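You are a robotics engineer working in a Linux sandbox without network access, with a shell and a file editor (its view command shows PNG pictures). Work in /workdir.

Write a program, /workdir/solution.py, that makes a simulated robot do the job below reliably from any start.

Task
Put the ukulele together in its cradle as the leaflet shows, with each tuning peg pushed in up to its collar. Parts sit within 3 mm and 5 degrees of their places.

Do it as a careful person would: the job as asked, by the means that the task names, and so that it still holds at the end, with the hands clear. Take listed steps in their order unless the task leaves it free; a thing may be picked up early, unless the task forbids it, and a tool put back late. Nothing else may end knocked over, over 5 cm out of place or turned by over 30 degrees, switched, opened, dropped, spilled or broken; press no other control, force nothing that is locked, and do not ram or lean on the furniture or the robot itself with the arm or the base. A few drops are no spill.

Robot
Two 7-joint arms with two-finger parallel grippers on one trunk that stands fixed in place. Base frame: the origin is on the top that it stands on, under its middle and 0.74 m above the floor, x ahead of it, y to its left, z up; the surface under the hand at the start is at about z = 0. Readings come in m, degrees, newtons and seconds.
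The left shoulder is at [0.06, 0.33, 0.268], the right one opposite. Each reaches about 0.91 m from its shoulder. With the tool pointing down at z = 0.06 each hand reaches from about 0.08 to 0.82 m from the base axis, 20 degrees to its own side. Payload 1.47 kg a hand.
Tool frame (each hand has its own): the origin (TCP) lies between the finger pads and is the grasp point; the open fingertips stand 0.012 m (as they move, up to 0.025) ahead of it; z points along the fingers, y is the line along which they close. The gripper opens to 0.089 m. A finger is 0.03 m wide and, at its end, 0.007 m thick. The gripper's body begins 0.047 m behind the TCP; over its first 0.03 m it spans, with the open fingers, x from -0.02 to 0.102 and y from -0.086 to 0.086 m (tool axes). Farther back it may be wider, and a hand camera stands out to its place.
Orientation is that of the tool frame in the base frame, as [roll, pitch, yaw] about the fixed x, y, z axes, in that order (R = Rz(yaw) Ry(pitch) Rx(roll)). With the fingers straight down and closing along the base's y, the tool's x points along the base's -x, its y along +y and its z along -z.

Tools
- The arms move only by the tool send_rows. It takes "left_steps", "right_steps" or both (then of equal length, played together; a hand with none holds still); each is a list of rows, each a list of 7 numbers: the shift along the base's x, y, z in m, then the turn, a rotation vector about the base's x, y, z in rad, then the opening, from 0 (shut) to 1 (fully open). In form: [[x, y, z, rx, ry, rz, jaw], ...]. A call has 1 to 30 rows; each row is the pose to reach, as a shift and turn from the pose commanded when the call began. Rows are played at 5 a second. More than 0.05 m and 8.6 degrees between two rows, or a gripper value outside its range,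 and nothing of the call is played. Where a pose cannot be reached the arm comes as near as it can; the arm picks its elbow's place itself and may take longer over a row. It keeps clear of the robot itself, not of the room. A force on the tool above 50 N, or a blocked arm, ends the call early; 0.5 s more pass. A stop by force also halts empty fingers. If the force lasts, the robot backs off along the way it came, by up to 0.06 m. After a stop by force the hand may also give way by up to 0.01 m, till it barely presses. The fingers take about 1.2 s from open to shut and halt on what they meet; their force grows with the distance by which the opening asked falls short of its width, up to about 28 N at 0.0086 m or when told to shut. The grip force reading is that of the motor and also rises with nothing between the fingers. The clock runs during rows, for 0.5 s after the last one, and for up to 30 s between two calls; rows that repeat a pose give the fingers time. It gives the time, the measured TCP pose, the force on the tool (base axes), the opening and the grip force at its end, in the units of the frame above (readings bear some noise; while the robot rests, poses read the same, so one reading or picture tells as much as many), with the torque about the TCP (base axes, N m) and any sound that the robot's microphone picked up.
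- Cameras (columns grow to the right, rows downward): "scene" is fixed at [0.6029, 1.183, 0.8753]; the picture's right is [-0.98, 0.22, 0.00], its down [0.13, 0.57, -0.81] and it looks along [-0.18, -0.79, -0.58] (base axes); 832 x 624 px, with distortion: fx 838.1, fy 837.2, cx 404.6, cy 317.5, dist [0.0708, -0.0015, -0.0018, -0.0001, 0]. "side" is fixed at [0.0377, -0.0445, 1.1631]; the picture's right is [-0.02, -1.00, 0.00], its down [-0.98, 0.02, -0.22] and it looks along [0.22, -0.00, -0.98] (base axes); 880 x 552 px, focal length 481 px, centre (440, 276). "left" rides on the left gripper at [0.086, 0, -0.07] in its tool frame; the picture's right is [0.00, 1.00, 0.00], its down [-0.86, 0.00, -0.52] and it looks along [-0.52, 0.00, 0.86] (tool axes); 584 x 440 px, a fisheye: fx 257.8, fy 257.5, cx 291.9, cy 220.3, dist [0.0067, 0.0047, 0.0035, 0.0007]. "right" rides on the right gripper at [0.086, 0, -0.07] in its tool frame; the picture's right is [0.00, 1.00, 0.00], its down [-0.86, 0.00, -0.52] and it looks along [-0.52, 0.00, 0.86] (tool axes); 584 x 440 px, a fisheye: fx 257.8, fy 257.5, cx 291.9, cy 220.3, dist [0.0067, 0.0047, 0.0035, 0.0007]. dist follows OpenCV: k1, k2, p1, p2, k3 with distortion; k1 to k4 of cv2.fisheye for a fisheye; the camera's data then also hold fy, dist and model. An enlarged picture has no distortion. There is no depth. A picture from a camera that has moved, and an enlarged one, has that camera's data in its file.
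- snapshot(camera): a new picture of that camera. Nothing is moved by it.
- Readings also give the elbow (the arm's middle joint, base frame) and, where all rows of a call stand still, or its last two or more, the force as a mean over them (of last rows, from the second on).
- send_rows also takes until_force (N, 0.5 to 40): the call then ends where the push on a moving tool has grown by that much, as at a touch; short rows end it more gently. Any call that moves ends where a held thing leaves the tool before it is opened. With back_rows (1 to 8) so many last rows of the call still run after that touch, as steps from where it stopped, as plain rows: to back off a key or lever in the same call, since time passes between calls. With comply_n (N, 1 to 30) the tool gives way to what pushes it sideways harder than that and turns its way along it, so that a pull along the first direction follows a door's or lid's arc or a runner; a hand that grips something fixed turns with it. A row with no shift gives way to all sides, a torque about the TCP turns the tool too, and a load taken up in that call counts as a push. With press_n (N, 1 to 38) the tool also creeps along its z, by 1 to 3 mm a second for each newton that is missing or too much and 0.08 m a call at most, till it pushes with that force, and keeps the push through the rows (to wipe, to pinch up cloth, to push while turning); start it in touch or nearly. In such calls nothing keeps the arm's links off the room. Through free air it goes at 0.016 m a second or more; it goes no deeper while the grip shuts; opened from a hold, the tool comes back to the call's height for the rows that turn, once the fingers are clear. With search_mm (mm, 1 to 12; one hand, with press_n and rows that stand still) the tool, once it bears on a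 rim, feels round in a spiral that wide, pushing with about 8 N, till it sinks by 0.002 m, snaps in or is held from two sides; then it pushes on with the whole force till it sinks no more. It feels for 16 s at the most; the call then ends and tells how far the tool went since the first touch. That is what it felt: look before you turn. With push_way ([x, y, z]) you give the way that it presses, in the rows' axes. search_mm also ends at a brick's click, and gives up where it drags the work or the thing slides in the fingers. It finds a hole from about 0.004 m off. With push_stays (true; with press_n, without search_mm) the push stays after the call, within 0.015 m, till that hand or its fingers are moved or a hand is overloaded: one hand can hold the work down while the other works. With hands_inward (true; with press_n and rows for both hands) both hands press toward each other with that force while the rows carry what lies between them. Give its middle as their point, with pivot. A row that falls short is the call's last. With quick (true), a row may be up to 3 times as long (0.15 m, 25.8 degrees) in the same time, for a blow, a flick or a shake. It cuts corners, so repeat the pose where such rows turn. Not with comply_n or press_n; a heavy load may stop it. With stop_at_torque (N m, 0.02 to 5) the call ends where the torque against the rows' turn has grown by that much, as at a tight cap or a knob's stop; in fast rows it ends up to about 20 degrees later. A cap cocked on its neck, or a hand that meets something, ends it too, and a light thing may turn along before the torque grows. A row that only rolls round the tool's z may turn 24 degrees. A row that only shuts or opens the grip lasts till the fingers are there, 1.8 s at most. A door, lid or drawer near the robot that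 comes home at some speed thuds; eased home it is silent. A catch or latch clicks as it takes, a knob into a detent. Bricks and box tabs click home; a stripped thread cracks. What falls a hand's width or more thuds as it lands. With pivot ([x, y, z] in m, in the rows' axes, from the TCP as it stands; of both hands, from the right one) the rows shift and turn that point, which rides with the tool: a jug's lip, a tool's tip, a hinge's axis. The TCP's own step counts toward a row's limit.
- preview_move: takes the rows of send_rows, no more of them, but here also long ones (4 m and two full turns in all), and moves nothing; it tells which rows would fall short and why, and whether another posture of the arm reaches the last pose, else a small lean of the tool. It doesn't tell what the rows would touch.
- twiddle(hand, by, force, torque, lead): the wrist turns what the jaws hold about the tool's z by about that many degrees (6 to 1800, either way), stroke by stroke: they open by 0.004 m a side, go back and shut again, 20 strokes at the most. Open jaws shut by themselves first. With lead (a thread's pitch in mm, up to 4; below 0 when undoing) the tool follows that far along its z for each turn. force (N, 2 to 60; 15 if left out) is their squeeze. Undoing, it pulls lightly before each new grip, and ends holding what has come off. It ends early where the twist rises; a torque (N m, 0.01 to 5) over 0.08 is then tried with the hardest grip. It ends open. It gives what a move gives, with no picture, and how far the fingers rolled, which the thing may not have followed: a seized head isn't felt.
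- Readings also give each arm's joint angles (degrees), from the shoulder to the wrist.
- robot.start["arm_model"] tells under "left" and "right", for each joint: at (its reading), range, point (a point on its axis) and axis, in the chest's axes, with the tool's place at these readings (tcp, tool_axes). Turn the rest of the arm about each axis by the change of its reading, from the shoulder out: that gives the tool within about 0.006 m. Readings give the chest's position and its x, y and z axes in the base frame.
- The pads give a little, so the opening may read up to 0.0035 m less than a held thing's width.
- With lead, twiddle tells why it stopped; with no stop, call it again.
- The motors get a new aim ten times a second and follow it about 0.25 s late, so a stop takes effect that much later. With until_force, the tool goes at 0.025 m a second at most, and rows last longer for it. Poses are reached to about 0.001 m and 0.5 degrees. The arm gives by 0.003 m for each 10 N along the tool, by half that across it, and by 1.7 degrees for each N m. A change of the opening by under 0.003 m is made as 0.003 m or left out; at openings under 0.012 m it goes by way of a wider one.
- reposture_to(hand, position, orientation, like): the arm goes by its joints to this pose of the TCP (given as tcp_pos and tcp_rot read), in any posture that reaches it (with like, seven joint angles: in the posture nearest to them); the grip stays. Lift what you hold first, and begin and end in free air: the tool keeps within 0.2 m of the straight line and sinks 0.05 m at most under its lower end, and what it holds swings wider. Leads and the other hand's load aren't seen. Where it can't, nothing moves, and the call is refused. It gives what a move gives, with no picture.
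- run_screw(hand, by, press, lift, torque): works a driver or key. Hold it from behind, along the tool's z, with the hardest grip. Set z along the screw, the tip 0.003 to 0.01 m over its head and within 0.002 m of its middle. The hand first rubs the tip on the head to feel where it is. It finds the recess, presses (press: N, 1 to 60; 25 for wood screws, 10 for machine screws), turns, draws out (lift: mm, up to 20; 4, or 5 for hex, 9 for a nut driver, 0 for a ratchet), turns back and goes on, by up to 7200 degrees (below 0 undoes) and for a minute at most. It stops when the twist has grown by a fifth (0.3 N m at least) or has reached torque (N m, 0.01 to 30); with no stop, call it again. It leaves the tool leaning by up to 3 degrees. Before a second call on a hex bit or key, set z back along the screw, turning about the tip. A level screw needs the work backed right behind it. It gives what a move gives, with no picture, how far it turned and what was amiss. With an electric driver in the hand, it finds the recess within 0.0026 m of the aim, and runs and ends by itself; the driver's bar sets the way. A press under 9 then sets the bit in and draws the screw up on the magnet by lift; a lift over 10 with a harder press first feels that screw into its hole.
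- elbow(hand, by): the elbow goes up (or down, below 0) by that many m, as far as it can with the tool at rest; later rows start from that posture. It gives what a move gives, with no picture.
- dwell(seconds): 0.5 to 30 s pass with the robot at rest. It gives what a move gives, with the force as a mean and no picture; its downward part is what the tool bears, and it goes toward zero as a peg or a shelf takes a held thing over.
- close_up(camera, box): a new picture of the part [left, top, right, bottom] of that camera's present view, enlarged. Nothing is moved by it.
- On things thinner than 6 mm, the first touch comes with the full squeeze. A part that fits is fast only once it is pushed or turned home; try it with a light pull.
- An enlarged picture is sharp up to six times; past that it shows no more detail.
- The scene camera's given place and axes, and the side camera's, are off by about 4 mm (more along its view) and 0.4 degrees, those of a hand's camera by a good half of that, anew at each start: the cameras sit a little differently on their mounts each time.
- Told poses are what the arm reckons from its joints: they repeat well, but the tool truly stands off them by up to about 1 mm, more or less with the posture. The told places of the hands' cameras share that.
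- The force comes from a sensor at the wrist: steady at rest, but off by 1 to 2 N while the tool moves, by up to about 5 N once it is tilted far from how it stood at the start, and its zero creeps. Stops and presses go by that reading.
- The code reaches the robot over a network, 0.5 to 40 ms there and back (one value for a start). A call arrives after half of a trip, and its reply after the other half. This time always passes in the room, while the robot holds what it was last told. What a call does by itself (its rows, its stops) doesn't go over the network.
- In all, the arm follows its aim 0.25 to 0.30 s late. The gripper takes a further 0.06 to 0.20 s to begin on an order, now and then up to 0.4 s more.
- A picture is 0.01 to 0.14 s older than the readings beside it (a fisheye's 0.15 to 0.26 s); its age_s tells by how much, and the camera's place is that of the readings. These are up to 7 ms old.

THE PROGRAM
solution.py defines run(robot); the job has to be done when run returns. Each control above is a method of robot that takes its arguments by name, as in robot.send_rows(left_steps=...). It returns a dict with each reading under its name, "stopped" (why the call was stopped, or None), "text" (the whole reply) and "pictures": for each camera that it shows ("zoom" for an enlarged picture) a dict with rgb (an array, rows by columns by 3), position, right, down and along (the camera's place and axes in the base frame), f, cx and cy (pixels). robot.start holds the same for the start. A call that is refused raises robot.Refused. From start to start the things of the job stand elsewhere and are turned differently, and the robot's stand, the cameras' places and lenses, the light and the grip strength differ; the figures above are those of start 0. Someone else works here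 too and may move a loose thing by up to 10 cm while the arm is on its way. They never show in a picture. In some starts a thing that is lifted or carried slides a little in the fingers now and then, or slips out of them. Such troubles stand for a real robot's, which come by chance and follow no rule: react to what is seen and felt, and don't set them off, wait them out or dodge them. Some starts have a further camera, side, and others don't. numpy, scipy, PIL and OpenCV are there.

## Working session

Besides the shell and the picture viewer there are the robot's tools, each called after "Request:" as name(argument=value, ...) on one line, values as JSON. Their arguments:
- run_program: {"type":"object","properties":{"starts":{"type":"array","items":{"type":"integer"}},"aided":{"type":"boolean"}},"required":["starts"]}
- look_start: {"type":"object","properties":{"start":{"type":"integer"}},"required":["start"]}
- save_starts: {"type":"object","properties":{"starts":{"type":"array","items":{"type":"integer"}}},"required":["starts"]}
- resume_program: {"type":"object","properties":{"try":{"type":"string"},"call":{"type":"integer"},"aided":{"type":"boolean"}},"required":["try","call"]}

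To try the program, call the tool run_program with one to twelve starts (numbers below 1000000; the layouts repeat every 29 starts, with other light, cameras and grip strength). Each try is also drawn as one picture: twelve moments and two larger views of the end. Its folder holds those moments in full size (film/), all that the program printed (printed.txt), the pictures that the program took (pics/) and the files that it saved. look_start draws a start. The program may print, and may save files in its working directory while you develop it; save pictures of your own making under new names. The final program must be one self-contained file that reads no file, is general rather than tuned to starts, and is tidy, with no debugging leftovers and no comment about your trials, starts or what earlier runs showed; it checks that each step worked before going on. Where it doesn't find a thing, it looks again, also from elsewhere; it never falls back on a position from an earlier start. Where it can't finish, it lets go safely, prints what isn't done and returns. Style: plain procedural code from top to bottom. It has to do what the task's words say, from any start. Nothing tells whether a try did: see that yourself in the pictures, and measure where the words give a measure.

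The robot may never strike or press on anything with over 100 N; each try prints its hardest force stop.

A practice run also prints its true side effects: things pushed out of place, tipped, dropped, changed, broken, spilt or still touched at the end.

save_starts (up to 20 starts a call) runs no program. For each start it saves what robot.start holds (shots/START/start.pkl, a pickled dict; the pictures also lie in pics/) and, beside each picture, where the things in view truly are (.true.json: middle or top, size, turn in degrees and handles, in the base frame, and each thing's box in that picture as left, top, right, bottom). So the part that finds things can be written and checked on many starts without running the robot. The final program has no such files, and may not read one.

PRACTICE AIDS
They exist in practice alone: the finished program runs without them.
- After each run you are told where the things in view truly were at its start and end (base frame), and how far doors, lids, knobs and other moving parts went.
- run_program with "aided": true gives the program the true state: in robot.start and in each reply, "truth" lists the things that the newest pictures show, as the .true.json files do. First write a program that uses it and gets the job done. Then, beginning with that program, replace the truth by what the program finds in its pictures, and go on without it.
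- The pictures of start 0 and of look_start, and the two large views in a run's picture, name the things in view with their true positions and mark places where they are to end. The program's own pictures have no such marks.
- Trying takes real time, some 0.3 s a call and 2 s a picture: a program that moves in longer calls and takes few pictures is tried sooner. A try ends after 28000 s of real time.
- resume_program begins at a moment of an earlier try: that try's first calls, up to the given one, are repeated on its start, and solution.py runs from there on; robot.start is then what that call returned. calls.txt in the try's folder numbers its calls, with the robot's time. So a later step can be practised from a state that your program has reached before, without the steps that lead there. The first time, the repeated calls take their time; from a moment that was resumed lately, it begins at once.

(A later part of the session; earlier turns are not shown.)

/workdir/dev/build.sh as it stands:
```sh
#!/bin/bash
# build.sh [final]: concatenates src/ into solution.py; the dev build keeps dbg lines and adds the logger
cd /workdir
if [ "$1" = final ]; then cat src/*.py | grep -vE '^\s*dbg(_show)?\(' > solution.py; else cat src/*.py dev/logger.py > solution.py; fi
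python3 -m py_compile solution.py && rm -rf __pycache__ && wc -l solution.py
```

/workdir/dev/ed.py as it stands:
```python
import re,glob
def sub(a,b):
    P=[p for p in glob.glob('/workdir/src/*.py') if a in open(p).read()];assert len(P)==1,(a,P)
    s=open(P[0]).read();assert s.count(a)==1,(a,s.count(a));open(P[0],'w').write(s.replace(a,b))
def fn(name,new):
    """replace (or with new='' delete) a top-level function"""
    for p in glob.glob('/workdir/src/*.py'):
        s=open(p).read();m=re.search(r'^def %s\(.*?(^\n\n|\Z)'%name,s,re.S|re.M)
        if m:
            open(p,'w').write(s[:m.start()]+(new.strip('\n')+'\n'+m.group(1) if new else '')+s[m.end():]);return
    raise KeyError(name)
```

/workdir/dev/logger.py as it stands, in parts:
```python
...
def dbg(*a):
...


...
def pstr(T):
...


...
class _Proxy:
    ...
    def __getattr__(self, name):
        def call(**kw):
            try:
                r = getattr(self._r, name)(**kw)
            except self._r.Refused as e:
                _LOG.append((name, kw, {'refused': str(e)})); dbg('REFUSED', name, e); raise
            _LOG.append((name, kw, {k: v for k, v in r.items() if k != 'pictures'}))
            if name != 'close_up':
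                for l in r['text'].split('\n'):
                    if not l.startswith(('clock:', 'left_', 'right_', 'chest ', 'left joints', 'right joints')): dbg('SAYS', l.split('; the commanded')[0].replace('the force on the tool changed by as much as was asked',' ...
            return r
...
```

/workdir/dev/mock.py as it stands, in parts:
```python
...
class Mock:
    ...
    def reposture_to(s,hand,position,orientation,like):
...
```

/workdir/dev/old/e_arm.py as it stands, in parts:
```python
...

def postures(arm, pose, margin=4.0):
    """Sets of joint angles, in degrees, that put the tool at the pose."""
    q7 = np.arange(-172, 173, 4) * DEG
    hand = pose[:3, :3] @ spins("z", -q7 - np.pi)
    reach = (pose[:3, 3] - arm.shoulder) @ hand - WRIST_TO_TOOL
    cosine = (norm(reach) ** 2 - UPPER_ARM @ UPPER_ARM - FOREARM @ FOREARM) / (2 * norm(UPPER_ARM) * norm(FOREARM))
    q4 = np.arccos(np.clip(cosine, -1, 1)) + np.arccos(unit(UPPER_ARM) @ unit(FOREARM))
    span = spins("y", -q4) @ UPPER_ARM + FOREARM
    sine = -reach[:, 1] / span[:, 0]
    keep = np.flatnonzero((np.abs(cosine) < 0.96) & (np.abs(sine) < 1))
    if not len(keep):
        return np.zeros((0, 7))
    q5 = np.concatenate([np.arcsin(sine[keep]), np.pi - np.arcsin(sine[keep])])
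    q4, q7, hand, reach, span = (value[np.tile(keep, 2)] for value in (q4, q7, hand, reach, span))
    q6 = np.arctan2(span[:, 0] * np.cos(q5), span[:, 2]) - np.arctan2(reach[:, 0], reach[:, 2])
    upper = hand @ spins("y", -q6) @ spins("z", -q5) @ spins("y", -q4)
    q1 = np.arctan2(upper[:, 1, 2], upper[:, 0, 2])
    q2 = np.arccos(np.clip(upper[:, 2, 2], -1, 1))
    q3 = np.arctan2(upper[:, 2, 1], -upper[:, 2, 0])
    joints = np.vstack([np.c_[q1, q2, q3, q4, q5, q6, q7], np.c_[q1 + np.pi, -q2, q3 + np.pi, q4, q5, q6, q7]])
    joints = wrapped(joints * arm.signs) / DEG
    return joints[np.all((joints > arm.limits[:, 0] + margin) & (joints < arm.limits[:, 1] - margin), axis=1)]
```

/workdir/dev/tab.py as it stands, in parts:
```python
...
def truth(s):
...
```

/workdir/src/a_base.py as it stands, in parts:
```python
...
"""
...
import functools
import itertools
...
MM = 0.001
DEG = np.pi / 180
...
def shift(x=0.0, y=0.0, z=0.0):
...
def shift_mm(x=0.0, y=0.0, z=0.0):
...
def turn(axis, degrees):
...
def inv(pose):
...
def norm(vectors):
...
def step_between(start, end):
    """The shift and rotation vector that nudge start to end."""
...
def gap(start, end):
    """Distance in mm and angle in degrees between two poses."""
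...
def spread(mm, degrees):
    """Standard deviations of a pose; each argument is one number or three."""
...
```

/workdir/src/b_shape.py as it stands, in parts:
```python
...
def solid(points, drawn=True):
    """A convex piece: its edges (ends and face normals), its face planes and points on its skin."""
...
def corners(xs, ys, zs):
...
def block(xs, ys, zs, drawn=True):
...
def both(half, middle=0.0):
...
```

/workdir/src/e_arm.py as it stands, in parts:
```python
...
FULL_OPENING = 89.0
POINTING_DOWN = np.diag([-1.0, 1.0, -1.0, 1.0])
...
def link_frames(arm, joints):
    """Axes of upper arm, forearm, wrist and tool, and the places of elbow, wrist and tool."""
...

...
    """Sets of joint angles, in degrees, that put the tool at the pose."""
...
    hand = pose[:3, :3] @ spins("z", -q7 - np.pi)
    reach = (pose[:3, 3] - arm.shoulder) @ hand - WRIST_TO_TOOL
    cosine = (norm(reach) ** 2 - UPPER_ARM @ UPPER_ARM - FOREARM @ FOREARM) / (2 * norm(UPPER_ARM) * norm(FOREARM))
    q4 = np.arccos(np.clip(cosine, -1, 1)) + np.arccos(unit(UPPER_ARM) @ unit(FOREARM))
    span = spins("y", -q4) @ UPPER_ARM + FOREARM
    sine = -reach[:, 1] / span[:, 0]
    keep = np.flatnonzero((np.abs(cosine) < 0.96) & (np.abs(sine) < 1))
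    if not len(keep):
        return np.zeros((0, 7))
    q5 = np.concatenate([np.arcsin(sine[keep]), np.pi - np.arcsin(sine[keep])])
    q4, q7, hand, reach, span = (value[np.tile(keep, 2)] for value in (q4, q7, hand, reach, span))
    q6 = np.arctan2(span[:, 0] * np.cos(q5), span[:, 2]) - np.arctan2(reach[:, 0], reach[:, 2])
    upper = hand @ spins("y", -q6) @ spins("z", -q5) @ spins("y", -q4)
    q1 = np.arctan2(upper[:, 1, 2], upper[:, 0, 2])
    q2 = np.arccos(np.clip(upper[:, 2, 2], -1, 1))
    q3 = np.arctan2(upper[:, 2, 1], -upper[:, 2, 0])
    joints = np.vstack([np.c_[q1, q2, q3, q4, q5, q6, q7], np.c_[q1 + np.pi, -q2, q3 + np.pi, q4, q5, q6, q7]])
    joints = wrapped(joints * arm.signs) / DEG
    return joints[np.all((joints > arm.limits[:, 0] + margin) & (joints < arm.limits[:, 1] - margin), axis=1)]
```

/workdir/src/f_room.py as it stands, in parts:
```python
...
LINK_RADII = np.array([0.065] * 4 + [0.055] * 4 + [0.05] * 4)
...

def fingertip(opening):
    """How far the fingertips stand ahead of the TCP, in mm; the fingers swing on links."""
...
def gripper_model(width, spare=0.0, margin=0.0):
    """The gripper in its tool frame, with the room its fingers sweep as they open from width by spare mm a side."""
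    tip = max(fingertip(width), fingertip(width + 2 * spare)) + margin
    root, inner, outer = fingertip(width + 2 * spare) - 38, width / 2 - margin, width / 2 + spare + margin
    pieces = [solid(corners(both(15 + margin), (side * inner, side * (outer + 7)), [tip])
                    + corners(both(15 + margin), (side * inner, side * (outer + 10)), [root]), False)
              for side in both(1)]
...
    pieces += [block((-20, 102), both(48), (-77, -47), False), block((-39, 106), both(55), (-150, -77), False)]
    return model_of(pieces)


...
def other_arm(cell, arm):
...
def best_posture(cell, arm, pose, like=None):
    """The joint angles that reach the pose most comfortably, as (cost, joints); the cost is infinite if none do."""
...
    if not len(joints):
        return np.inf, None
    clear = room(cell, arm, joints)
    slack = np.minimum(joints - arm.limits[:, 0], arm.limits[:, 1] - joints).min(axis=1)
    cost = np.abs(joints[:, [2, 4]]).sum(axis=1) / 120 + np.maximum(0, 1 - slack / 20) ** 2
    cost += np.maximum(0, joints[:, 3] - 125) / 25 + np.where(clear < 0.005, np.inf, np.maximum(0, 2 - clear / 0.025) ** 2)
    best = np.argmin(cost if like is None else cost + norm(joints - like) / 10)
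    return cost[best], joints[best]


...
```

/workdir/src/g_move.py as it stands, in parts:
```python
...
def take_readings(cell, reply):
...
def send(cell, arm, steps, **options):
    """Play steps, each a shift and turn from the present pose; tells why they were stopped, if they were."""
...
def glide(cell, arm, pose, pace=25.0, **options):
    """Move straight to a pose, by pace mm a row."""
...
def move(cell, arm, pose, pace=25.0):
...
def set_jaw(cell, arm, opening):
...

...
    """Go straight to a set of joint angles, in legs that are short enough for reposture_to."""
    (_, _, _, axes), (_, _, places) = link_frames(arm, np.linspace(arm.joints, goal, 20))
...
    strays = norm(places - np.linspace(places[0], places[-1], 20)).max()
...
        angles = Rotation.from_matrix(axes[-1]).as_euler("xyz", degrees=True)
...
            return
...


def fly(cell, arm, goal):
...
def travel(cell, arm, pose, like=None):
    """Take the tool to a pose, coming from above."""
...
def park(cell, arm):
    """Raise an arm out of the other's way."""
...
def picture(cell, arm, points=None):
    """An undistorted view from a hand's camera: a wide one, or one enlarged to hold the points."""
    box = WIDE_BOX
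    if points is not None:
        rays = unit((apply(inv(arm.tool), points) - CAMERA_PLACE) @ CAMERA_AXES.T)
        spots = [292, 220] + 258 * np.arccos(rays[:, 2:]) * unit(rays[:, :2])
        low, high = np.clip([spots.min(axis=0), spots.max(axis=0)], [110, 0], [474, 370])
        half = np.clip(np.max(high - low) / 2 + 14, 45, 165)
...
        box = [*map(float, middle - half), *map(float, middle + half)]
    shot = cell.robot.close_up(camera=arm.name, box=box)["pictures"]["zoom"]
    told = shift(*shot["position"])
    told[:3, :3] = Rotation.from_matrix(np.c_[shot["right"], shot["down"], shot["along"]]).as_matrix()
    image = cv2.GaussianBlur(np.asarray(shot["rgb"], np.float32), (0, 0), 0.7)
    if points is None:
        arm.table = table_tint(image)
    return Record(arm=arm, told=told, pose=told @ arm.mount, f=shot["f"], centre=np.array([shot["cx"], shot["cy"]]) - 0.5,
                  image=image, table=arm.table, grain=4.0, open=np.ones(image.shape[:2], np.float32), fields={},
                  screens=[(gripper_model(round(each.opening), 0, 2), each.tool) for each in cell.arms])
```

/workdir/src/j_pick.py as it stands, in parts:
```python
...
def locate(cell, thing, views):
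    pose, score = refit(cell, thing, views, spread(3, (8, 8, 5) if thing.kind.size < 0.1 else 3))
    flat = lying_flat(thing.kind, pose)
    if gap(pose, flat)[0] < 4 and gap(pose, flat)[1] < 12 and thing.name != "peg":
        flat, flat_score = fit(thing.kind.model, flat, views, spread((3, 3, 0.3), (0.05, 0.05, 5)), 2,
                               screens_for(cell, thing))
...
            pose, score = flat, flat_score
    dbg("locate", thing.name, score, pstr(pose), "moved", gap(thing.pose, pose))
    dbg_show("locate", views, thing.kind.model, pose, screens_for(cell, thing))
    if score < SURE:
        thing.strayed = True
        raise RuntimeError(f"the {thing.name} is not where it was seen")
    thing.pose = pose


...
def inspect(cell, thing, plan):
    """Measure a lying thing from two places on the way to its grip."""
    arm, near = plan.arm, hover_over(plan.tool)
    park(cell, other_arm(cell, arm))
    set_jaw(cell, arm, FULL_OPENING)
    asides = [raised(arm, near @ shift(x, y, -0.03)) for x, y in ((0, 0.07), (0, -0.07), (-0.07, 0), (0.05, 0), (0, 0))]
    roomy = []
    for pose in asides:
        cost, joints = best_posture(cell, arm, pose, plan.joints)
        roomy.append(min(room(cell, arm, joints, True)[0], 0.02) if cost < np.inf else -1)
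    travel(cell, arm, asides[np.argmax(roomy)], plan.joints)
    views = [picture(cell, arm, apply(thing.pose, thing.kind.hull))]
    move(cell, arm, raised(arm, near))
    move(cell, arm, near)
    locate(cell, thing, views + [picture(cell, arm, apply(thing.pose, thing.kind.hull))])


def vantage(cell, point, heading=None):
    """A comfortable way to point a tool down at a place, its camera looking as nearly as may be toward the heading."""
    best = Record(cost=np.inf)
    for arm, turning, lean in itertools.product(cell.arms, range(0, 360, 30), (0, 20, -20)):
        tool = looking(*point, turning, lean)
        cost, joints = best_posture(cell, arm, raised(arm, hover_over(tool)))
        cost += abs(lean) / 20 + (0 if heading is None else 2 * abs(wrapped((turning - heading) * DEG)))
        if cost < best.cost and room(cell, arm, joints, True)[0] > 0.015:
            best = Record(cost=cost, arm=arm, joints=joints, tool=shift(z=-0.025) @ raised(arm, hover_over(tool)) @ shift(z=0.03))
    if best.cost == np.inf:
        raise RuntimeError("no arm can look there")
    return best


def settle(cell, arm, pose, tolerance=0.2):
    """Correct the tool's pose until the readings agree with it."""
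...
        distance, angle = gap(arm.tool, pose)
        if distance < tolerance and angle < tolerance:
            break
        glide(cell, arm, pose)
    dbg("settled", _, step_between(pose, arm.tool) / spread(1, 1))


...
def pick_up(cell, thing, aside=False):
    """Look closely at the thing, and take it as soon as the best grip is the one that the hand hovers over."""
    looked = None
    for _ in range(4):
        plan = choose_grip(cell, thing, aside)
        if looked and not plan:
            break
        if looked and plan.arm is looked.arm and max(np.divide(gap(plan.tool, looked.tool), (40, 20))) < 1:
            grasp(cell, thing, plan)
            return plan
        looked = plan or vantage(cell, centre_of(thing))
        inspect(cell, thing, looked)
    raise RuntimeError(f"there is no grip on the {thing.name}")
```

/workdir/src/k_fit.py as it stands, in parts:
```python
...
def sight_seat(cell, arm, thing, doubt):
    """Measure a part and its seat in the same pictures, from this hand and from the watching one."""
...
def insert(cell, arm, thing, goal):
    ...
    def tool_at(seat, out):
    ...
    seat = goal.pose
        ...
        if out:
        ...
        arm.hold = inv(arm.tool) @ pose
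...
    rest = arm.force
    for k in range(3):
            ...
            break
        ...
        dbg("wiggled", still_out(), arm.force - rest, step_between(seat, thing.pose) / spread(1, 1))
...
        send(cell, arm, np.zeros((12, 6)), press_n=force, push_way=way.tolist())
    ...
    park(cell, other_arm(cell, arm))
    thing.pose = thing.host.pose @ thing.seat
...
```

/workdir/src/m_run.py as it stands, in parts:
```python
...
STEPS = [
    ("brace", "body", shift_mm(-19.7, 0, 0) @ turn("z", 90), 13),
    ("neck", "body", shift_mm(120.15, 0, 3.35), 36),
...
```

```bash
cd /workdir/dev && python3 - <<'E'
from ed import *
fn('swing','''
def swing(cell, arm, goal, halvings=3):
    """Go straight to a set of joint angles, in legs that are short enough for reposture_to."""
    (_, _, _, axes), (_, _, places) = link_frames(arm, np.linspace(arm.joints, goal, 20))
    pose = np.r_[np.c_[axes[-1], places[-1]], [[0, 0, 0, 1]]]
    strays = norm(places - np.linspace(places[0], places[-1], 20)).max()
    if strays < 0.15 and places[[0, -1], 2].min() - places[:, 2].min() < 0.035:
        angles = Rotation.from_matrix(axes[-1]).as_euler("xyz", degrees=True)
        with contextlib.suppress(cell.robot.Refused):
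            if take_readings(cell, cell.robot.reposture_to(hand=arm.name, position=places[-1].tolist(),
                                                           orientation=angles.tolist(), like=goal.tolist())):
                raise RuntimeError(f"the {arm.name} arm was stopped on its way")
            return
    if not halvings:
        return move(cell, arm, pose)
    swing(cell, arm, (arm.joints + goal) / 2, halvings - 1)
    swing(cell, arm, goal, halvings - 1)
''')
sub('import functools','import contextlib\nimport functools')
sub('''CAMERA_POLE = np.array([(-0.12 * z, 0, z, 0.05 if z < 0.15 else 0.03) for z in np.arange(0, 0.9, 0.04)])''',
'''CAMERA_POLE = np.array([(-0.12 * z, 0, z, 0.05 if z < 0.15 else 0.04) for z in np.arange(0, 0.9, 0.04)]
                       + [(0.04, 0, 0.14, 0.042)])''')
sub('middle = np.maximum((low + high) / 2, half)','middle = np.clip((low + high) / 2, half, np.subtract([584, 440], half + 0.01))')
sub('''    pieces += [solid(corners(both(19), both(outer + 17), [root])
                     + corners(both(19), both(outer + 42), (root - 23, root - 60)), False),
               block(''','''    pieces += [solid(corners(both(19), (side * inner, side * (outer + 17)), [root])
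                     + corners(both(19), [side * (outer + 42)], (root - 23, -77))
                     + corners(both(19), [0], (-62, -77)), False) for side in both(1)]
    pieces += [block(''')
sub('''def postures(arm, pose, margin=4.0):
    """Sets of joint angles, in degrees, that put the tool at the pose."""
    q7 = np.arange(-172, 173, 4) * DEG
''','''def postures(arm, pose, margin=4.0, spacing=4.0):
    """Sets of joint angles, in degrees, that put the tool at the pose."""
    q7 = np.arange(-172, 173, spacing) * DEG
''')
sub('joints = postures(arm, pose)\n','joints = postures(arm, pose, spacing=4 if like is None else 0.5)\n')
sub('("brace", "body", shift_mm(-19.7, 0, -3) @ turn("z", 90), 16)','("brace", "body", shift_mm(-19.7, 0, 0) @ turn("z", 90), 13)')
sub('''    settle(cell, arm, tool_at(seat, thing.depth + 2))
''','''    glide(cell, arm, tool_at(seat, thing.depth + 2), 1)
''')
sub('''    for force in (5, 12, 22, 35):''','''    for force in (5, 12):''')
sub('''    thing.pose = thing.host.pose @ thing.seat
    park(cell, other_arm(cell, arm))
''','''    park(cell, other_arm(cell, arm))
    thing.pose = thing.host.pose @ thing.seat
    if gap(pose, seat)[0] > thing.depth - 1:
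        raise ValueError("not in")
    for x, heading, opening in PRESSES[thing.name]:
        set_jaw(cell, arm, opening)
        tools = [thing.pose @ shift_mm(x, 0, fingertip(opening) - 6 * (thing.name == "peg")) @ turn("z", heading + side) @ POINTING_DOWN for side in (0, 180)]
        tool = min(tools, key=lambda tool: gap(tool, arm.tool)[1])
        back = shift(*-way * (gap(pose, seat)[0] + 4) * MM) @ tool
        travel(cell, arm, shift(z=0.02) @ back, arm.joints)
        move(cell, arm, back, 5)
        rest = arm.force
        glide(cell, arm, shift(*way * 0.006) @ tool, 1, until_force=4)
        dbg("touch", (tool - arm.tool)[:3, 3] @ way / MM)
        for force in (3, 12, 20, 28, 37, 3):
            send(cell, arm, np.zeros((12, 6)), press_n=force, push_way=way.tolist())
            dbg("thumb", force, (tool - arm.tool)[:3, 3] @ way / MM, arm.force - rest)
        glide(cell, arm, back, 3)
        move(cell, arm, shift(z=0.03) @ back)
    set_jaw(cell, arm, FULL_OPENING)
    pose, score, seat = sight_seat(cell, arm, thing, spread(3, 3))
    dbg("RESULT2", thing.name, score, step_between(np.eye(4), inv(seat) @ pose) / spread(1, 1))


PRESSES = {"brace": [(0, 0, 0)], "neck": [(8, 90, 0)], "soundboard": [(-20, 90, 0)], "rosette": [(0, 0, 40)], "bridge": [(0, 0, 6)],
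           "saddle": [(0, 90, 10)], "string guide": [(0, 90, 10)], "fretboard": [(-35, 90, 0), (40, 90, 0)], "peg": [(-43, 0, 0)]}
''')
sub('''    for _ in range(4):
        distance, angle = gap(arm.tool, pose)''','''    for _ in range(2):
        distance, angle = gap(arm.tool, pose)''')
sub('if flat_score > score - 0.05:','dbg("flat", flat_score, score, pstr(pose))\n        if flat_score > score - 0.1:')
E
python3 - <<'E'
p='/workdir/dev/logger.py';s=open(p).read()
s=s.replace("dbg('SAYS', l[:170])","dbg('SAYS', l.split('; the commanded')[0].replace('the force on the tool changed by as much as was asked','touch')[:170])")
open(p,'w').write(s)
E
./build.sh; python3 - <<'E'
from tab import truth
for s in range(29):
    T={t['name'].split()[-1]:t for t in truth(s)}
    print(s,' '.join(f"{k[:3]}({T[k]['centre'][0]:.2f},{T[k]['centre'][1]:.2f}"+(f",t{T[k]['tilt']}" if T[k]['tilt'] else '')+')' if k in T else k+'?' for k in('body','brace','ring','bridge','saddle','guide')),[ (t['centre'][2],t['tilt']) for t in truth(s) if 'peg' in t['name'] and t['centre'][2]<.019])
E
```

```text
1573 solution.py
0 bod(0.32,0.18) bra(0.69,-0.19) rin(0.19,-0.30) bri(0.29,-0.18) sad(0.10,0.09) gui(0.13,-0.07) [(0.011, 93)]
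1 bod(0.27,0.13) bra(0.12,-0.22) rin(0.29,-0.27) bri(0.43,-0.34) sad(0.15,0.12,t90) gui(0.16,-0.36) []
2 bod(0.32,0.18) bra(0.14,0.06) rin(0.34,-0.24) bri(0.18,-0.23) sad(0.35,-0.02) gui(0.15,0.18) [(0.015, 90)]
3 bod(0.32,0.18) bra(0.53,-0.37) rin(0.19,-0.39) bri(0.10,0.12) sad(0.09,-0.18) gui(0.38,-0.17) [(0.012, 81), (0.014, 88)]
4 bod(0.32,0.18) bra(0.33,-0.47) rin(0.26,-0.17) bri(0.13,0.09) sad(0.06,-0.22) gui(0.12,-0.11) []
5 bod(0.32,0.18) bra(0.17,-0.29) rin(0.30,-0.22) bri(0.46,0.03) sad(0.11,0.11) gui(0.14,0.05) []
6 bod(0.27,0.13) bra(0.32,-0.22) rin(0.53,-0.35) bri(0.02,-0.10) sad(0.10,0.12) gui(0.02,-0.20) [(0.015, 87)]
7 bod(0.32,0.18) bra(0.19,-0.22) rin(0.48,-0.31) bri(0.41,-0.04) sad(0.10,0.04) gui(0.40,-0.17) [(0.011, 93)]
8 bod(0.27,0.13) bra(0.23,-0.27) rin(0.07,-0.18) bri(0.33,-0.21) sad(0.22,-0.14) gui(0.26,-0.03) [(0.015, 90)]
9 bod(0.32,0.18) bra(0.18,-0.20) rin(0.47,-0.42) bri(0.59,-0.28) sad(0.20,0.15) gui(0.36,0.02,t21) [(0.015, 89)]
10 bod(0.32,0.23) bra(0.17,-0.42) rin(0.57,-0.31) bri(0.11,-0.17) sad(0.26,-0.13) gui(0.18,0.21) [(0.011, 93)]
11 bod(0.32,0.18) bra(0.08,-0.20) rin(0.33,-0.22) bri(0.24,-0.14) sad(0.14,0.01) gui(0.40,-0.15) []
12 bod(0.32,0.18) bra(0.37,-0.16) rin(0.63,-0.32) bri(0.52,0.15) sad(0.20,-0.00) gui(0.54,-0.23) []
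13 bod(0.32,0.18) bra(0.23,-0.13) rin(0.32,-0.22) bri(0.03,-0.10) sad(0.10,0.09) gui(0.39,-0.08) [(0.011, 93)]
14 bod(0.32,0.18) bra(0.13,-0.10) rin(0.20,-0.29) bri(0.39,-0.19) sad(0.21,0.10,t15) gui(0.16,0.02) [(0.011, 93)]
15 bod(0.32,0.18) bra(0.20,-0.20) rin(0.17,-0.33) bri(0.16,0.09) sad(0.38,-0.06) gui(0.34,-0.12) [(0.011, 93)]
16 bod(0.32,0.18) bra(0.17,-0.44) rin(0.28,-0.24) bri(0.16,-0.21) sad(0.08,0.10) gui(0.36,0.03,t26) [(0.011, 93)]
17 bod(0.32,0.13) bra(0.23,-0.25) rin(0.54,-0.49) bri(0.09,-0.17) sad(0.36,-0.32) gui(0.14,0.03) [(0.011, 93)]
18 bod(0.32,0.18) bra(0.19,-0.20) rin(0.19,-0.45) bri(0.33,-0.22) sad(0.15,0.16) gui(0.18,-0.07) [(0.014, 85)]
19 bod(0.32,0.18) bra(0.25,-0.20) rin(0.36,-0.50) bri(0.14,-0.05) sad(0.43,0.20) gui(0.17,0.02) [(0.011, 93)]
20 bod(0.27,0.13) bra(0.29,-0.19) rin(0.49,-0.37) bri(0.45,-0.04) sad(0.30,-0.29) gui(0.01,-0.09) [(0.011, 93)]
21 bod(0.32,0.18) bra(0.28,-0.49) rin(0.38,-0.24) bri(0.07,-0.14) sad(0.20,-0.04) gui(0.36,-0.17) []
22 bod(0.27,0.13) bra(0.24,-0.26) rin(0.30,-0.56) bri(0.32,-0.18) sad(0.27,-0.06) gui(0.11,-0.25) [(0.012, 81), (0.011, 93)]
23 bod(0.32,0.18) bra(0.35,-0.18) rin(0.63,-0.29) bri(0.27,-0.27) sad(0.38,-0.28) gui(0.25,-0.36) [(0.011, 93)]
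24 bod(0.32,0.13) bra(0.19,-0.42) rin(0.59,-0.27) bri(0.28,-0.23) sad(0.11,0.10) gui(0.27,-0.34) [(0.015, 90)]
25 bod(0.27,0.13) bra(0.41,-0.53) rin(0.53,-0.33) bri(0.24,-0.23) sad(0.36,-0.09) gui(0.36,-0.16) [(0.011, 93)]
26 bod(0.32,0.13) bra(0.18,-0.48) rin(0.18,-0.33) bri(0.17,-0.21) sad(0.35,-0.22) gui(0.40,-0.12) [(0.015, 90), (0.014, 90)]
27 bod(0.32,0.18) bra(0.02,-0.16) rin(0.35,-0.23) bri(0.41,-0.04) sad(0.37,0.01,t90) gui(0.15,0.02) [(0.012, 81)]
28 bod(0.32,0.18) bra(0.37,-0.18) rin(0.44,-0.47) bri(0.20,-0.21) sad(0.41,-0.01) gui(0.09,0.13) [(0.011, 94)]
```

Request:
run_program(starts=[43,39,46], aided=true)

```text
start 43: the program crashed; ended at 531 s after 340 calls; force stops 0; side effects: none; picture: runs/013_start43/film.png
truly, at the start (base frame, m): spruce brace middle [0.13, -0.103, 0.008], turned -40.0 degrees; ukulele neck middle [0.475, -0.097, 0.03], turned -90.0 degrees; spruce soundboard middle [0.327, 0.538, 0.017], turned 139.0 degrees; rosette ring middle [0.195, -0.287, 0.006], turned 117.0 degrees; ukulele bridge middle [0.394, -0.187, 0.005], turned -169.0 degrees; fretboard middle [0.48, 0.209, 0.017], turned -90.0 degrees; white saddle middle [0.206, 0.102, 0.012], turned -69.0 degrees; black string guide middle [0.16, 0.019, 0.008], turned 58.0 degrees; tuning peg middle [0.314, -0.332, 0.02], turned -90.0 degrees; tuning peg middle [0.394, -0.332, 0.02], turned -90.0 degrees; tuning peg middle [0.314, -0.388, 0.02], turned -90.0 degrees; tuning peg middle [0.386, -0.372, 0.011], turned -91.0 degrees; leaflet middle [0.65, -0.016, 0.133], turned -94.0 degrees; ukulele body middle [0.32, 0.18, 0.034], turned -90.0 degrees
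truly, at the end (base frame, m): spruce brace middle [0.13, -0.103, 0.008], turned -40.0 degrees; ukulele neck middle [0.323, -0.1, 0.042], turned -87.0 degrees; spruce soundboard middle [0.321, 0.177, 0.066], turned -89.0 degrees; rosette ring middle [0.195, -0.287, 0.006], turned 117.0 degrees; ukulele bridge middle [0.394, -0.187, 0.005], turned -169.0 degrees; fretboard middle [0.48, 0.209, 0.017], turned -90.0 degrees; white saddle middle [0.206, 0.102, 0.012], turned -69.0 degrees; black string guide middle [0.32, -0.138, 0.055], turned -90.0 degrees; tuning peg middle [0.314, -0.332, 0.02], turned -90.0 degrees; tuning peg middle [0.394, -0.332, 0.02], turned -90.0 degrees; tuning peg middle [0.314, -0.388, 0.02], turned -90.0 degrees; tuning peg middle [0.386, -0.372, 0.011], turned -91.0 degrees; ukulele body middle [0.32, 0.182, 0.034], turned -90.0 degrees; leaflet middle [0.65, -0.016, 0.133], turned -94.0 degrees
Traceback (most recent call last):
  File "solution.py", line 1568, in run
    _run(_Proxy(robot))
    ~~~~^^^^^^^^^^^^^^^
  File "solution.py", line 1503, in run
    insert(cell, plan.arm, thing, plan.goal)
    ~~~~~~^^^^^^^^^^^^^^^^^^^^^^^^^^^^^^^^^^
  File "solution.py", line 1431, in insert
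    raise ValueError("not in")
ValueError: not in

start 39: the program ran to its end; ended at 545 s after 316 calls; force stops 1, the hardest at 78 N; side effects: uk saddle is still touched; picture: runs/013_start39/film.png
truly, at the start (base frame, m): spruce brace middle [0.171, -0.418, 0.008], turned 156.0 degrees; ukulele neck middle [0.383, 0.059, 0.021], turned 178.0 degrees; spruce soundboard middle [0.284, 0.544, 0.02], turned 144.0 degrees; rosette ring middle [0.568, -0.309, 0.006], turned 136.0 degrees; ukulele bridge middle [0.113, -0.167, 0.005], turned -146.0 degrees; fretboard middle [0.48, 0.259, 0.017], turned -90.0 degrees; white saddle middle [0.263, -0.128, 0.008], turned -131.0 degrees; black string guide middle [0.179, 0.215, 0.008], turned -124.0 degrees; tuning peg middle [0.322, -0.295, 0.011], turned -82.0 degrees; tuning peg middle [0.394, -0.282, 0.02], turned -90.0 degrees; tuning peg middle [0.314, -0.338, 0.02], turned -90.0 degrees; tuning peg middle [0.394, -0.338, 0.02], turned -90.0 degrees; ukulele body middle [0.32, 0.23, 0.034], turned -90.0 degrees; leaflet middle [0.653, 0.075, 0.133], turned -90.0 degrees
truly, at the end (base frame, m): spruce brace middle [0.171, -0.418, 0.008], turned 156.0 degrees; ukulele neck middle [0.32, -0.028, 0.044], turned -90.0 degrees; spruce soundboard middle [0.321, 0.229, 0.062], turned -90.0 degrees; rosette ring middle [0.321, 0.184, 0.061], turned -168.0 degrees; ukulele bridge middle [0.113, -0.167, 0.005], turned -146.0 degrees; fretboard middle [0.48, 0.259, 0.017], turned -90.0 degrees; white saddle middle [0.125, -0.165, 0.117], turned 22.0 degrees; black string guide middle [0.179, 0.215, 0.008], turned -124.0 degrees; tuning peg middle [0.322, -0.295, 0.011], turned -82.0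 degrees; tuning peg middle [0.394, -0.282, 0.02], turned -90.0 degrees; tuning peg middle [0.314, -0.338, 0.02], turned -90.0 degrees; tuning peg middle [0.394, -0.338, 0.02], turned -90.0 degrees

start 46: the program ran to its end; ended at 577 s after 319 calls; force stops 1, the hardest at 50 N; side effects: uk board is still touched; uk rosette is still touched; picture: runs/013_start46/film.png
truly, at the start (base frame, m): spruce brace middle [0.234, -0.249, 0.008], turned -150.0 degrees; ukulele neck middle [0.475, -0.147, 0.03], turned -90.0 degrees; spruce soundboard middle [0.338, 0.438, 0.021], turned -72.0 degrees; rosette ring middle [0.536, -0.488, 0.006], turned -89.0 degrees; ukulele bridge middle [0.092, -0.172, 0.005], turned -9.0 degrees; fretboard middle [0.48, 0.159, 0.017], turned -90.0 degrees; white saddle middle [0.364, -0.324, 0.008], turned -47.0 degrees; black string guide middle [0.135, 0.027, 0.008], turned 156.0 degrees; tuning peg middle [0.314, -0.382, 0.02], turned -90.0 degrees; tuning peg middle [0.394, -0.382, 0.02], turned -90.0 degrees; tuning peg middle [0.314, -0.438, 0.02], turned -90.0 degrees; tuning peg middle [0.392, -0.421, 0.011], turned -96.0 degrees; ukulele body middle [0.32, 0.13, 0.034], turned -90.0 degrees; leaflet middle [0.644, -0.065, 0.133], turned -86.0 degrees
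truly, at the end (base frame, m): spruce brace middle [0.319, 0.152, 0.052], turned -90.0 degrees; ukulele neck middle [0.317, -0.127, 0.047], turned -90.0 degrees; spruce soundboard middle [0.319, 0.123, 0.075], turned -91.0 degrees; rosette ring middle [0.321, 0.087, 0.087], turned -153.0 degrees; ukulele bridge middle [0.092, -0.172, 0.005], turned -9.0 degrees; fretboard middle [0.48, 0.159, 0.017], turned -90.0 degrees; white saddle middle [0.364, -0.324, 0.008], turned -47.0 degrees; black string guide middle [0.135, 0.027, 0.008], turned 156.0 degrees; tuning peg middle [0.314, -0.382, 0.02], turned -90.0 degrees; tuning peg middle [0.394, -0.382, 0.02], turned -90.0 degrees; tuning peg middle [0.314, -0.438, 0.02], turned -90.0 degrees; tuning peg middle [0.392, -0.421, 0.011], turned -96.0 degrees; ukulele body middle [0.319, 0.132, 0.034], turned -90.0 degrees; leaflet middle [0.644, -0.065, 0.133], turned -86.0 degrees
```

```bash
cd /workdir/runs; grep -vE 'found|settled|calibr' 013_start43/dbg.txt | cut -c1-190
```

```text
[36] table [-0.06 -0.57] [0.77 0.65]
[64] plan brace
[75] SAYS left hand out of reach, approached as far as the arm can: row 2 (row 2: the arm would meet the other arm; short by 0.018 m and 1.0 degrees)
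[75] TROUBLE the left arm did not arrive: None
[75] plan brace
[81] SAYS left hand out of reach, approached as far as the arm can: row 1 (row 1: the arm would meet the other arm; short by 0.008 m and 0.0 degrees)
[81] TROUBLE the left arm did not arrive: None
[81] plan brace
[87] SAYS left hand out of reach, approached as far as the arm can: row 1 (row 1: the arm would meet the other arm; short by 0.008 m and 0.0 degrees)
[87] TROUBLE the left arm did not arrive: None
[87] plan neck left True 1.67 0.46 40.09 4.5 [85.0 0.0 13.84][180.0 0.0 -0.0] [46.0 28.0 -3.0 108.0 1.0 42.0 -48.0]
[95] locate neck 0.7 [474.62 39.51 50.3][0.4 0.03 -90.16] moved [4.78 1.52]
[95] plan neck left True 1.24 0.46 40.09 4.5 [85.0 0.0 13.84][180.0 0.0 -0.0] [43.0 29.0 -1.0 107.0 0.0 44.0 -48.0]
[102] grasped 40.4 40.09 [0.1 0.2 0.0]
[111] sight neck scores 0.9 0.13 0.32 host [0.12 0.58 0.43 -0.07 0.02 -0.42] part [-2.81 0.11 0.54 0.13 -10.98 0.15]
[114] sight neck scores 0.81 0.13 0.38 host [0.3 1.05 0.5 -0.08 0.02 -0.35] part [0.12 -0.01 0.5 -0.21 -0.99 0.02]
[116] SAYS stopped in row 23 (left hand): touch
[116] fed 4.38 [-0.3 -0.6 1.5] [1.46 0.01 4.38 -0.25 0.03 -0.47]
[117] pressed 5 3.93 [0.5 0.2 4.6]
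[118] pressed 12 3.73 [-2.0 1.4 12.2]
[119] eased 3.83 [-0.6 -0.4 2.1]
[124] sight neck scores 0.67 0.11 0.36 host [0.11 0.85 0.56 -0.11 -0.07 -0.45] part [-1.82 3.86 -2.04 2.83 -5.11 0.13]
[124] RESULT neck 0.36 [-2.42 -3.45 1.5 2.72 5.12 0.56]
[130] TROUBLE the left arm did not arrive: None
[130] plan neck left True 2.01 0.46 40.09 4.5 [85.0 0.0 13.84][180.0 0.0 -0.0] [54.0 9.0 -0.0 134.0 0.0 37.0 -36.0]
[132] TROUBLE the left arm did not arrive: None
[132] plan neck left True 2.01 0.46 40.09 4.5 [85.0 0.0 13.84][180.0 0.0 -0.0] [54.0 9.0 -0.0 134.0 0.0 37.0 -36.0]
[141] locate neck 0.3 [320.28 56.32 64.85][2.43 4.57 -89.78] moved [3.91 5.18]
[141] TROUBLE the neck is not where it was seen
[141] plan soundboard left True 4.24 0.25 62.2 4.5 [-56.65 0.0 20.33][180.0 0.0 -0.0] [-28.0 3.0 -3.0 149.0 6.0 33.0 104.0]
[149] locate soundboard 0.85 [326.71 537.97 18.76][6.65 1.24 138.7] moved [0.8 1.83]
[149] plan soundboard left True 3.8 0.0 62.2 4.5 [-51.65 0.0 20.33][180.0 0.0 -0.0] [-45.0 4.0 14.0 148.0 4.0 35.0 104.0]
[158] grasped 61.9 62.2 [0.3 0.4 -0.1]
[168] sight soundboard scores 0.0 0.0 0.85 host [0.0 0.0 0.0 0.0 0.0 0.0] part [-1.05 0.02 0.17 0.04 -0.19 -0.47]
[171] sight soundboard scores 0.33 0.0 0.18 host [-0.64 -0.0 0.05 -0.01 0.01 -0.11] part [2.82 -0.09 -0.24 0.16 4.35 0.06]
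[173] SAYS stopped in row 3 (left hand): touch
[173] fed 9.4 [2.1 2.4 -2.9] [0.54 -2.02 9.4 -0.06 -0.01 -0.11]
[174] wiggled 9.29 [0.1 -0.2 -1.0] [0.35 -2.07 9.29 -0.16 -0.01 -0.21]
[175] SAYS stopped in row 2 (left hand): touch
[175] fed 9.39 [0.0 2.8 -1.8] [0.35 -2.01 9.39 -0.26 -0.01 -0.21]
[176] wiggled 8.41 [0.2 -0.2 -0.6] [0.8 -1.78 8.41 0.04 0.09 0.0]
[177] SAYS stopped in row 3 (left hand): touch
[177] fed 8.32 [0.0 2.7 -1.6] [0.7 -1.74 8.32 0.14 0.09 0.0]
[178] wiggled 8.02 [-2.0 3.2 1.6] [0.66 -1.24 8.02 0.14 0.18 0.01]
[179] pressed 5 8.02 [1.7 2.9 -1.0]
[180] pressed 12 7.01 [-3.8 1.6 7.8]
[181] eased 7.21 [0.5 0.0 -0.6]
[186] sight soundboard scores 0.94 0.0 0.85 host [-0.28 0.42 0.57 -0.04 -0.0 -0.43] part [2.22 -0.37 -4.1 0.11 2.3 -0.06]
[186] RESULT soundboard 0.85 [2.96 0.04 3.4 0.08 -2.27 0.4]
[195] SAYS stopped in row 9 (left hand): touch
[195] touch 2.89
[196] thumb 3 2.59 [-1.2 0.7 5.6]
[197] thumb 12 2.49 [-2.1 2.3 12.2]
[198] thumb 20 2.29 [-5.9 4.1 20.5]
[199] thumb 28 1.99 [-8.2 3.2 27.3]
[200] thumb 37 2.09 [-11.8 5.2 37.1]
[201] thumb 3 2.39 [-0.6 0.5 5.4]
[206] sight soundboard scores 0.83 0.13 0.83 host [-0.19 0.27 0.37 -0.07 0.06 -0.51] part [-0.17 -2.88 -3.88 2.36 -0.1 -0.29]
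[206] RESULT2 soundboard 0.83 [3.13 0.37 3.52 0.18 -2.3 0.8]
[206] plan rosette left True 4.23 1.06 57.8 4.5 [0.0 0.0 18.74][180.0 0.0 180.0] [78.0 49.0 0.0 81.0 -0.0 40.0 24.0]
[215] flat 0.03 0.03 [202.54 -341.17 11.47][-9.33 -0.81 5.82]
[215] locate rosette 0.03 [202.47 -340.35 12.01][-0.04 -0.0 5.75] moved [1.87 9.49]
[215] TROUBLE the rosette is not where it was seen
[215] plan rosette left True 4.23 1.06 57.8 4.5 [0.0 0.0 18.74][180.0 0.0 180.0] [78.0 49.0 0.0 81.0 -0.0 40.0 24.0]
[224] flat 0.03 0.03 [200.99 -341.71 11.72][-9.74 -0.81 5.83]
[224] locate rosette 0.03 [201.12 -340.71 12.03][-0.05 -0.0 5.76] moved [0.85 9.48]
[224] TROUBLE the rosette is not where it was seen
[224] plan rosette left True 4.23 1.06 57.8 4.5 [0.0 0.0 18.74][180.0 0.0 180.0] [78.0 49.0 0.0 81.0 -0.0 40.0 24.0]
[233] flat 0.03 0.03 [201.03 -342.59 12.32][-9.9 -0.69 5.82]
[233] locate rosette 0.03 [201.09 -343.18 12.0][-0.05 -0.0 5.76] moved [1.63 9.48]
[233] TROUBLE the rosette is not where it was seen
[233] plan bridge right True 3.59 1.36 24 4.5 [0.0 0.0 19.25][180.0 0.0 180.0] [19.0 5.0 3.0 151.0 1.0 24.0 100.0]
[245] flat 0.0 0.0 [392.07 -188.46 8.57][0.38 -0.78 101.48]
[245] locate bridge 0.0 [392.07 -188.46 9.0][0.0 -0.0 101.48] moved [0.43 0.87]
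[245] TROUBLE the bridge is not where it was seen
[245] plan bridge right True 3.19 1.36 24 4.5 [0.0 0.0 19.25][180.0 0.0 180.0] [19.0 5.0 3.0 151.0 1.0 24.0 100.0]
[254] flat 0.0 0.0 [392.07 -188.46 8.57][0.38 -0.78 101.48]
[254] locate bridge 0.0 [392.07 -188.46 9.0][0.0 -0.0 101.48] moved [0.43 0.87]
[254] TROUBLE the bridge is not where it was seen
[254] plan bridge right True 3.19 1.36 24 4.5 [0.0 0.0 19.25][180.0 0.0 180.0] [19.0 5.0 3.0 151.0 1.0 24.0 100.0]
[263] flat 0.0 0.0 [392.07 -188.46 8.57][0.38 -0.78 101.48]
[263] locate bridge 0.0 [392.07 -188.46 9.0][0.0 -0.0 101.48] moved [0.43 0.87]
[263] TROUBLE the bridge is not where it was seen
[263] plan saddle right True 3.89 1.41 4 4.5 [0.0 0.0 -28.5][0.0 0.0 0.0] [75.0 17.0 -0.0 134.0 -25.0 29.0 76.0]
[272] locate saddle 0.0 [203.05 102.28 20.26][-4.72 -11.36 21.43] moved [0.0 0.0]
[272] TROUBLE the saddle is not where it was seen
[272] plan saddle right True 3.89 1.41 4 4.5 [0.0 0.0 12.5][180.0 0.0 -0.0] [75.0 17.0 -0.0 134.0 -25.0 29.0 76.0]
[281] locate saddle 0.0 [203.05 102.28 20.26][-4.72 -11.36 21.43] moved [0.0 0.0]
[281] TROUBLE the saddle is not where it was seen
[281] plan saddle right True 3.89 1.41 4 4.5 [0.0 0.0 12.5][180.0 0.0 -0.0] [75.0 17.0 -0.0 134.0 -25.0 29.0 76.0]
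[290] locate saddle 0.0 [203.05 102.28 20.26][-4.72 -11.36 21.43] moved [0.0 0.0]
[290] TROUBLE the saddle is not where it was seen
[290] plan string guide left True 4.81 1.76 6 4.5 [-5.0 0.0 14.62][180.0 0.0 180.0] [44.0 23.0 35.0 129.0 156.0 -31.0 -116.0]
[302] flat 0.78 0.79 [159.8 20.89 16.94][0.01 0.58 147.13]
[302] locate string guide 0.78 [159.84 20.88 16.85][0.0 0.01 147.19] moved [3.27 2.27]
[302] plan string guide left True 3.79 1.21 6 4.5 [-5.0 0.0 10.62][180.0 0.0 180.0] [45.0 25.0 34.0 128.0 156.0 -34.0 -116.0]
[309] grasped 6.0 6 [-0.3 0.1 -0.7]
[325] sight string guide scores 0.1 0.0 0.14 host [-0.38 0.13 0.06 -0.01 0.0 0.01] part [0.23 0.0 0.05 0.0 -0.02 -0.0]
[328] sight string guide scores 0.11 0.0 0.13 host [-0.99 1.71 0.08 -0.01 0.0 -0.21] part [0.15 0.0 0.03 -0.0 0.01 0.0]
[330] SAYS stopped in row 8 (left hand): touch
[330] fed 4.33 [0.3 -0.4 1.1] [-0.2 -0.44 4.33 0.01 0.01 -0.12]
[331] pressed 5 4.25 [-1.2 0.0 5.9]
[332] pressed 12 3.84 [-1.4 -0.3 12.4]
[333] eased 4.44 [-0.3 -2.5 2.7]
[338] sight string guide scores 0.16 0.0 0.17 host [-1.43 0.44 0.12 -0.0 0.01 0.38] part [0.1 9.15 -0.69 -2.68 0.24 0.17]
[338] RESULT string guide 0.17 [1.37 7.87 0.68 2.69 0.23 -0.75]
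[340] Traceback (most recent call last):
  File "solution.py", line 1568, in run
    _run(_Proxy(robot))
    ~~~~^^^^^^^^^^^^^^^
  File "solution.py", line 1503, in run
    insert(cell, plan.arm, thing, plan.goal)
    ~~~~~~^^^^^^^^^^^^^^^^^^^^^^^^^^^^^^^^^^
  File "solution.py", line 1431, in insert
    raise ValueError("not in")
ValueError: not in

[340] real 539.05 cpu 134.3
```

```bash
cd /workdir/runs; grep -E 'found|calibr' 013_start43/dbg.txt | cut -c1-170; echo; grep -E 'found (brace|ros)' 010_start43/dbg.txt;cd ../dev;  python3 show.py 13 43:95,111,124,168,245,272
```

```text
[36] found leaflet [(0.72, [652.0, -17.0, 130.0]), (0.28, [775.0, -114.0, 144.0])]
[36] found body [(0.6, [322.0, 181.0, 30.0]), (0.23, [350.0, 177.0, 33.0])]
[50] calibrated left 0.88 [1.04 1.76 1.7][-0.25 -0.29 -0.08] [319.32 180.06 60.7][0.02 -0.06 -90.19]
[64] calibrated right 0.7 [1.6 101.32 -169.52][-0.0 -0.1 -0.07] [319.32 180.07 259.07][-0.0 -0.1 -89.67]
[64] found soundboard [(0.57, [326.0, 538.0, 18.0]), (0.28, [370.0, 548.0, 22.0])]
[64] found neck [(0.26, [474.0, -99.0, 28.0]), (0.15, [541.0, -175.0, 29.0])]
[64] found fretboard [(0.72, [480.0, 208.0, 19.0]), (0.42, [479.0, 189.0, 18.0])]
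[64] found rack [(0.11, [242.0, -454.0, 16.0]), (0.03, [292.0, -449.0, 11.0])]
[64] found holder [(0.61, [233.0, -49.0, 7.0]), (0.44, [132.0, -98.0, 6.0])]
[64] found rosette [(0.5, [201.0, -343.0, 6.0]), (0.35, [195.0, -284.0, 9.0])]
[64] found bridge [(0.68, [392.0, -188.0, 4.0]), (0.27, [606.0, 438.0, 11.0])]
[64] found brace [(0.66, [124.0, -104.0, 5.0]), (0.42, [399.0, -419.0, 12.0])]
[64] found peg [(0.32, [71.0, -385.0, 12.0]), (0.31, [-115.0, -390.0, 12.0]), (0.31, [384.0, -450.0, 18.0]), (0.3, [108.0, -387.0, 14.0]), (0.28, [8.0, -309.0, 21.0])]
[64] found saddle [(0.72, [205.0, 102.0, 12.0]), (0.28, [67.0, 276.0, 11.0])]
[64] found string guide [(0.59, [158.0, 19.0, 6.0]), (0.29, [-290.0, 90.0, 7.0])]
[68] REFUSED reposture_to it found no way there; nothing moved
[70] REFUSED reposture_to it found no way there; nothing moved
[72] REFUSED reposture_to it found no way there; nothing moved
[74] REFUSED reposture_to it found no way there; nothing moved
[77] REFUSED reposture_to it found no way there; nothing moved
[78] REFUSED reposture_to it found no way there; nothing moved
[79] REFUSED reposture_to it found no way there; nothing moved
[80] REFUSED reposture_to it found no way there; nothing moved
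[83] REFUSED reposture_to it found no way there; nothing moved
[84] REFUSED reposture_to it found no way there; nothing moved
[85] REFUSED reposture_to it found no way there; nothing moved
[86] REFUSED reposture_to it found no way there; nothing moved
[312] REFUSED reposture_to it found no way there; nothing moved
[314] REFUSED reposture_to it found no way there; nothing moved
[317] REFUSED reposture_to it found no way there; nothing moved

[64] found rosette [(0.76, [195.0, -287.0, 5.0]), (0.19, [291.0, 104.0, 8.0])]
[64] found brace [(0.79, [129.0, -103.0, 9.0]), (0.61, [439.0, 467.0, 8.0])]
```

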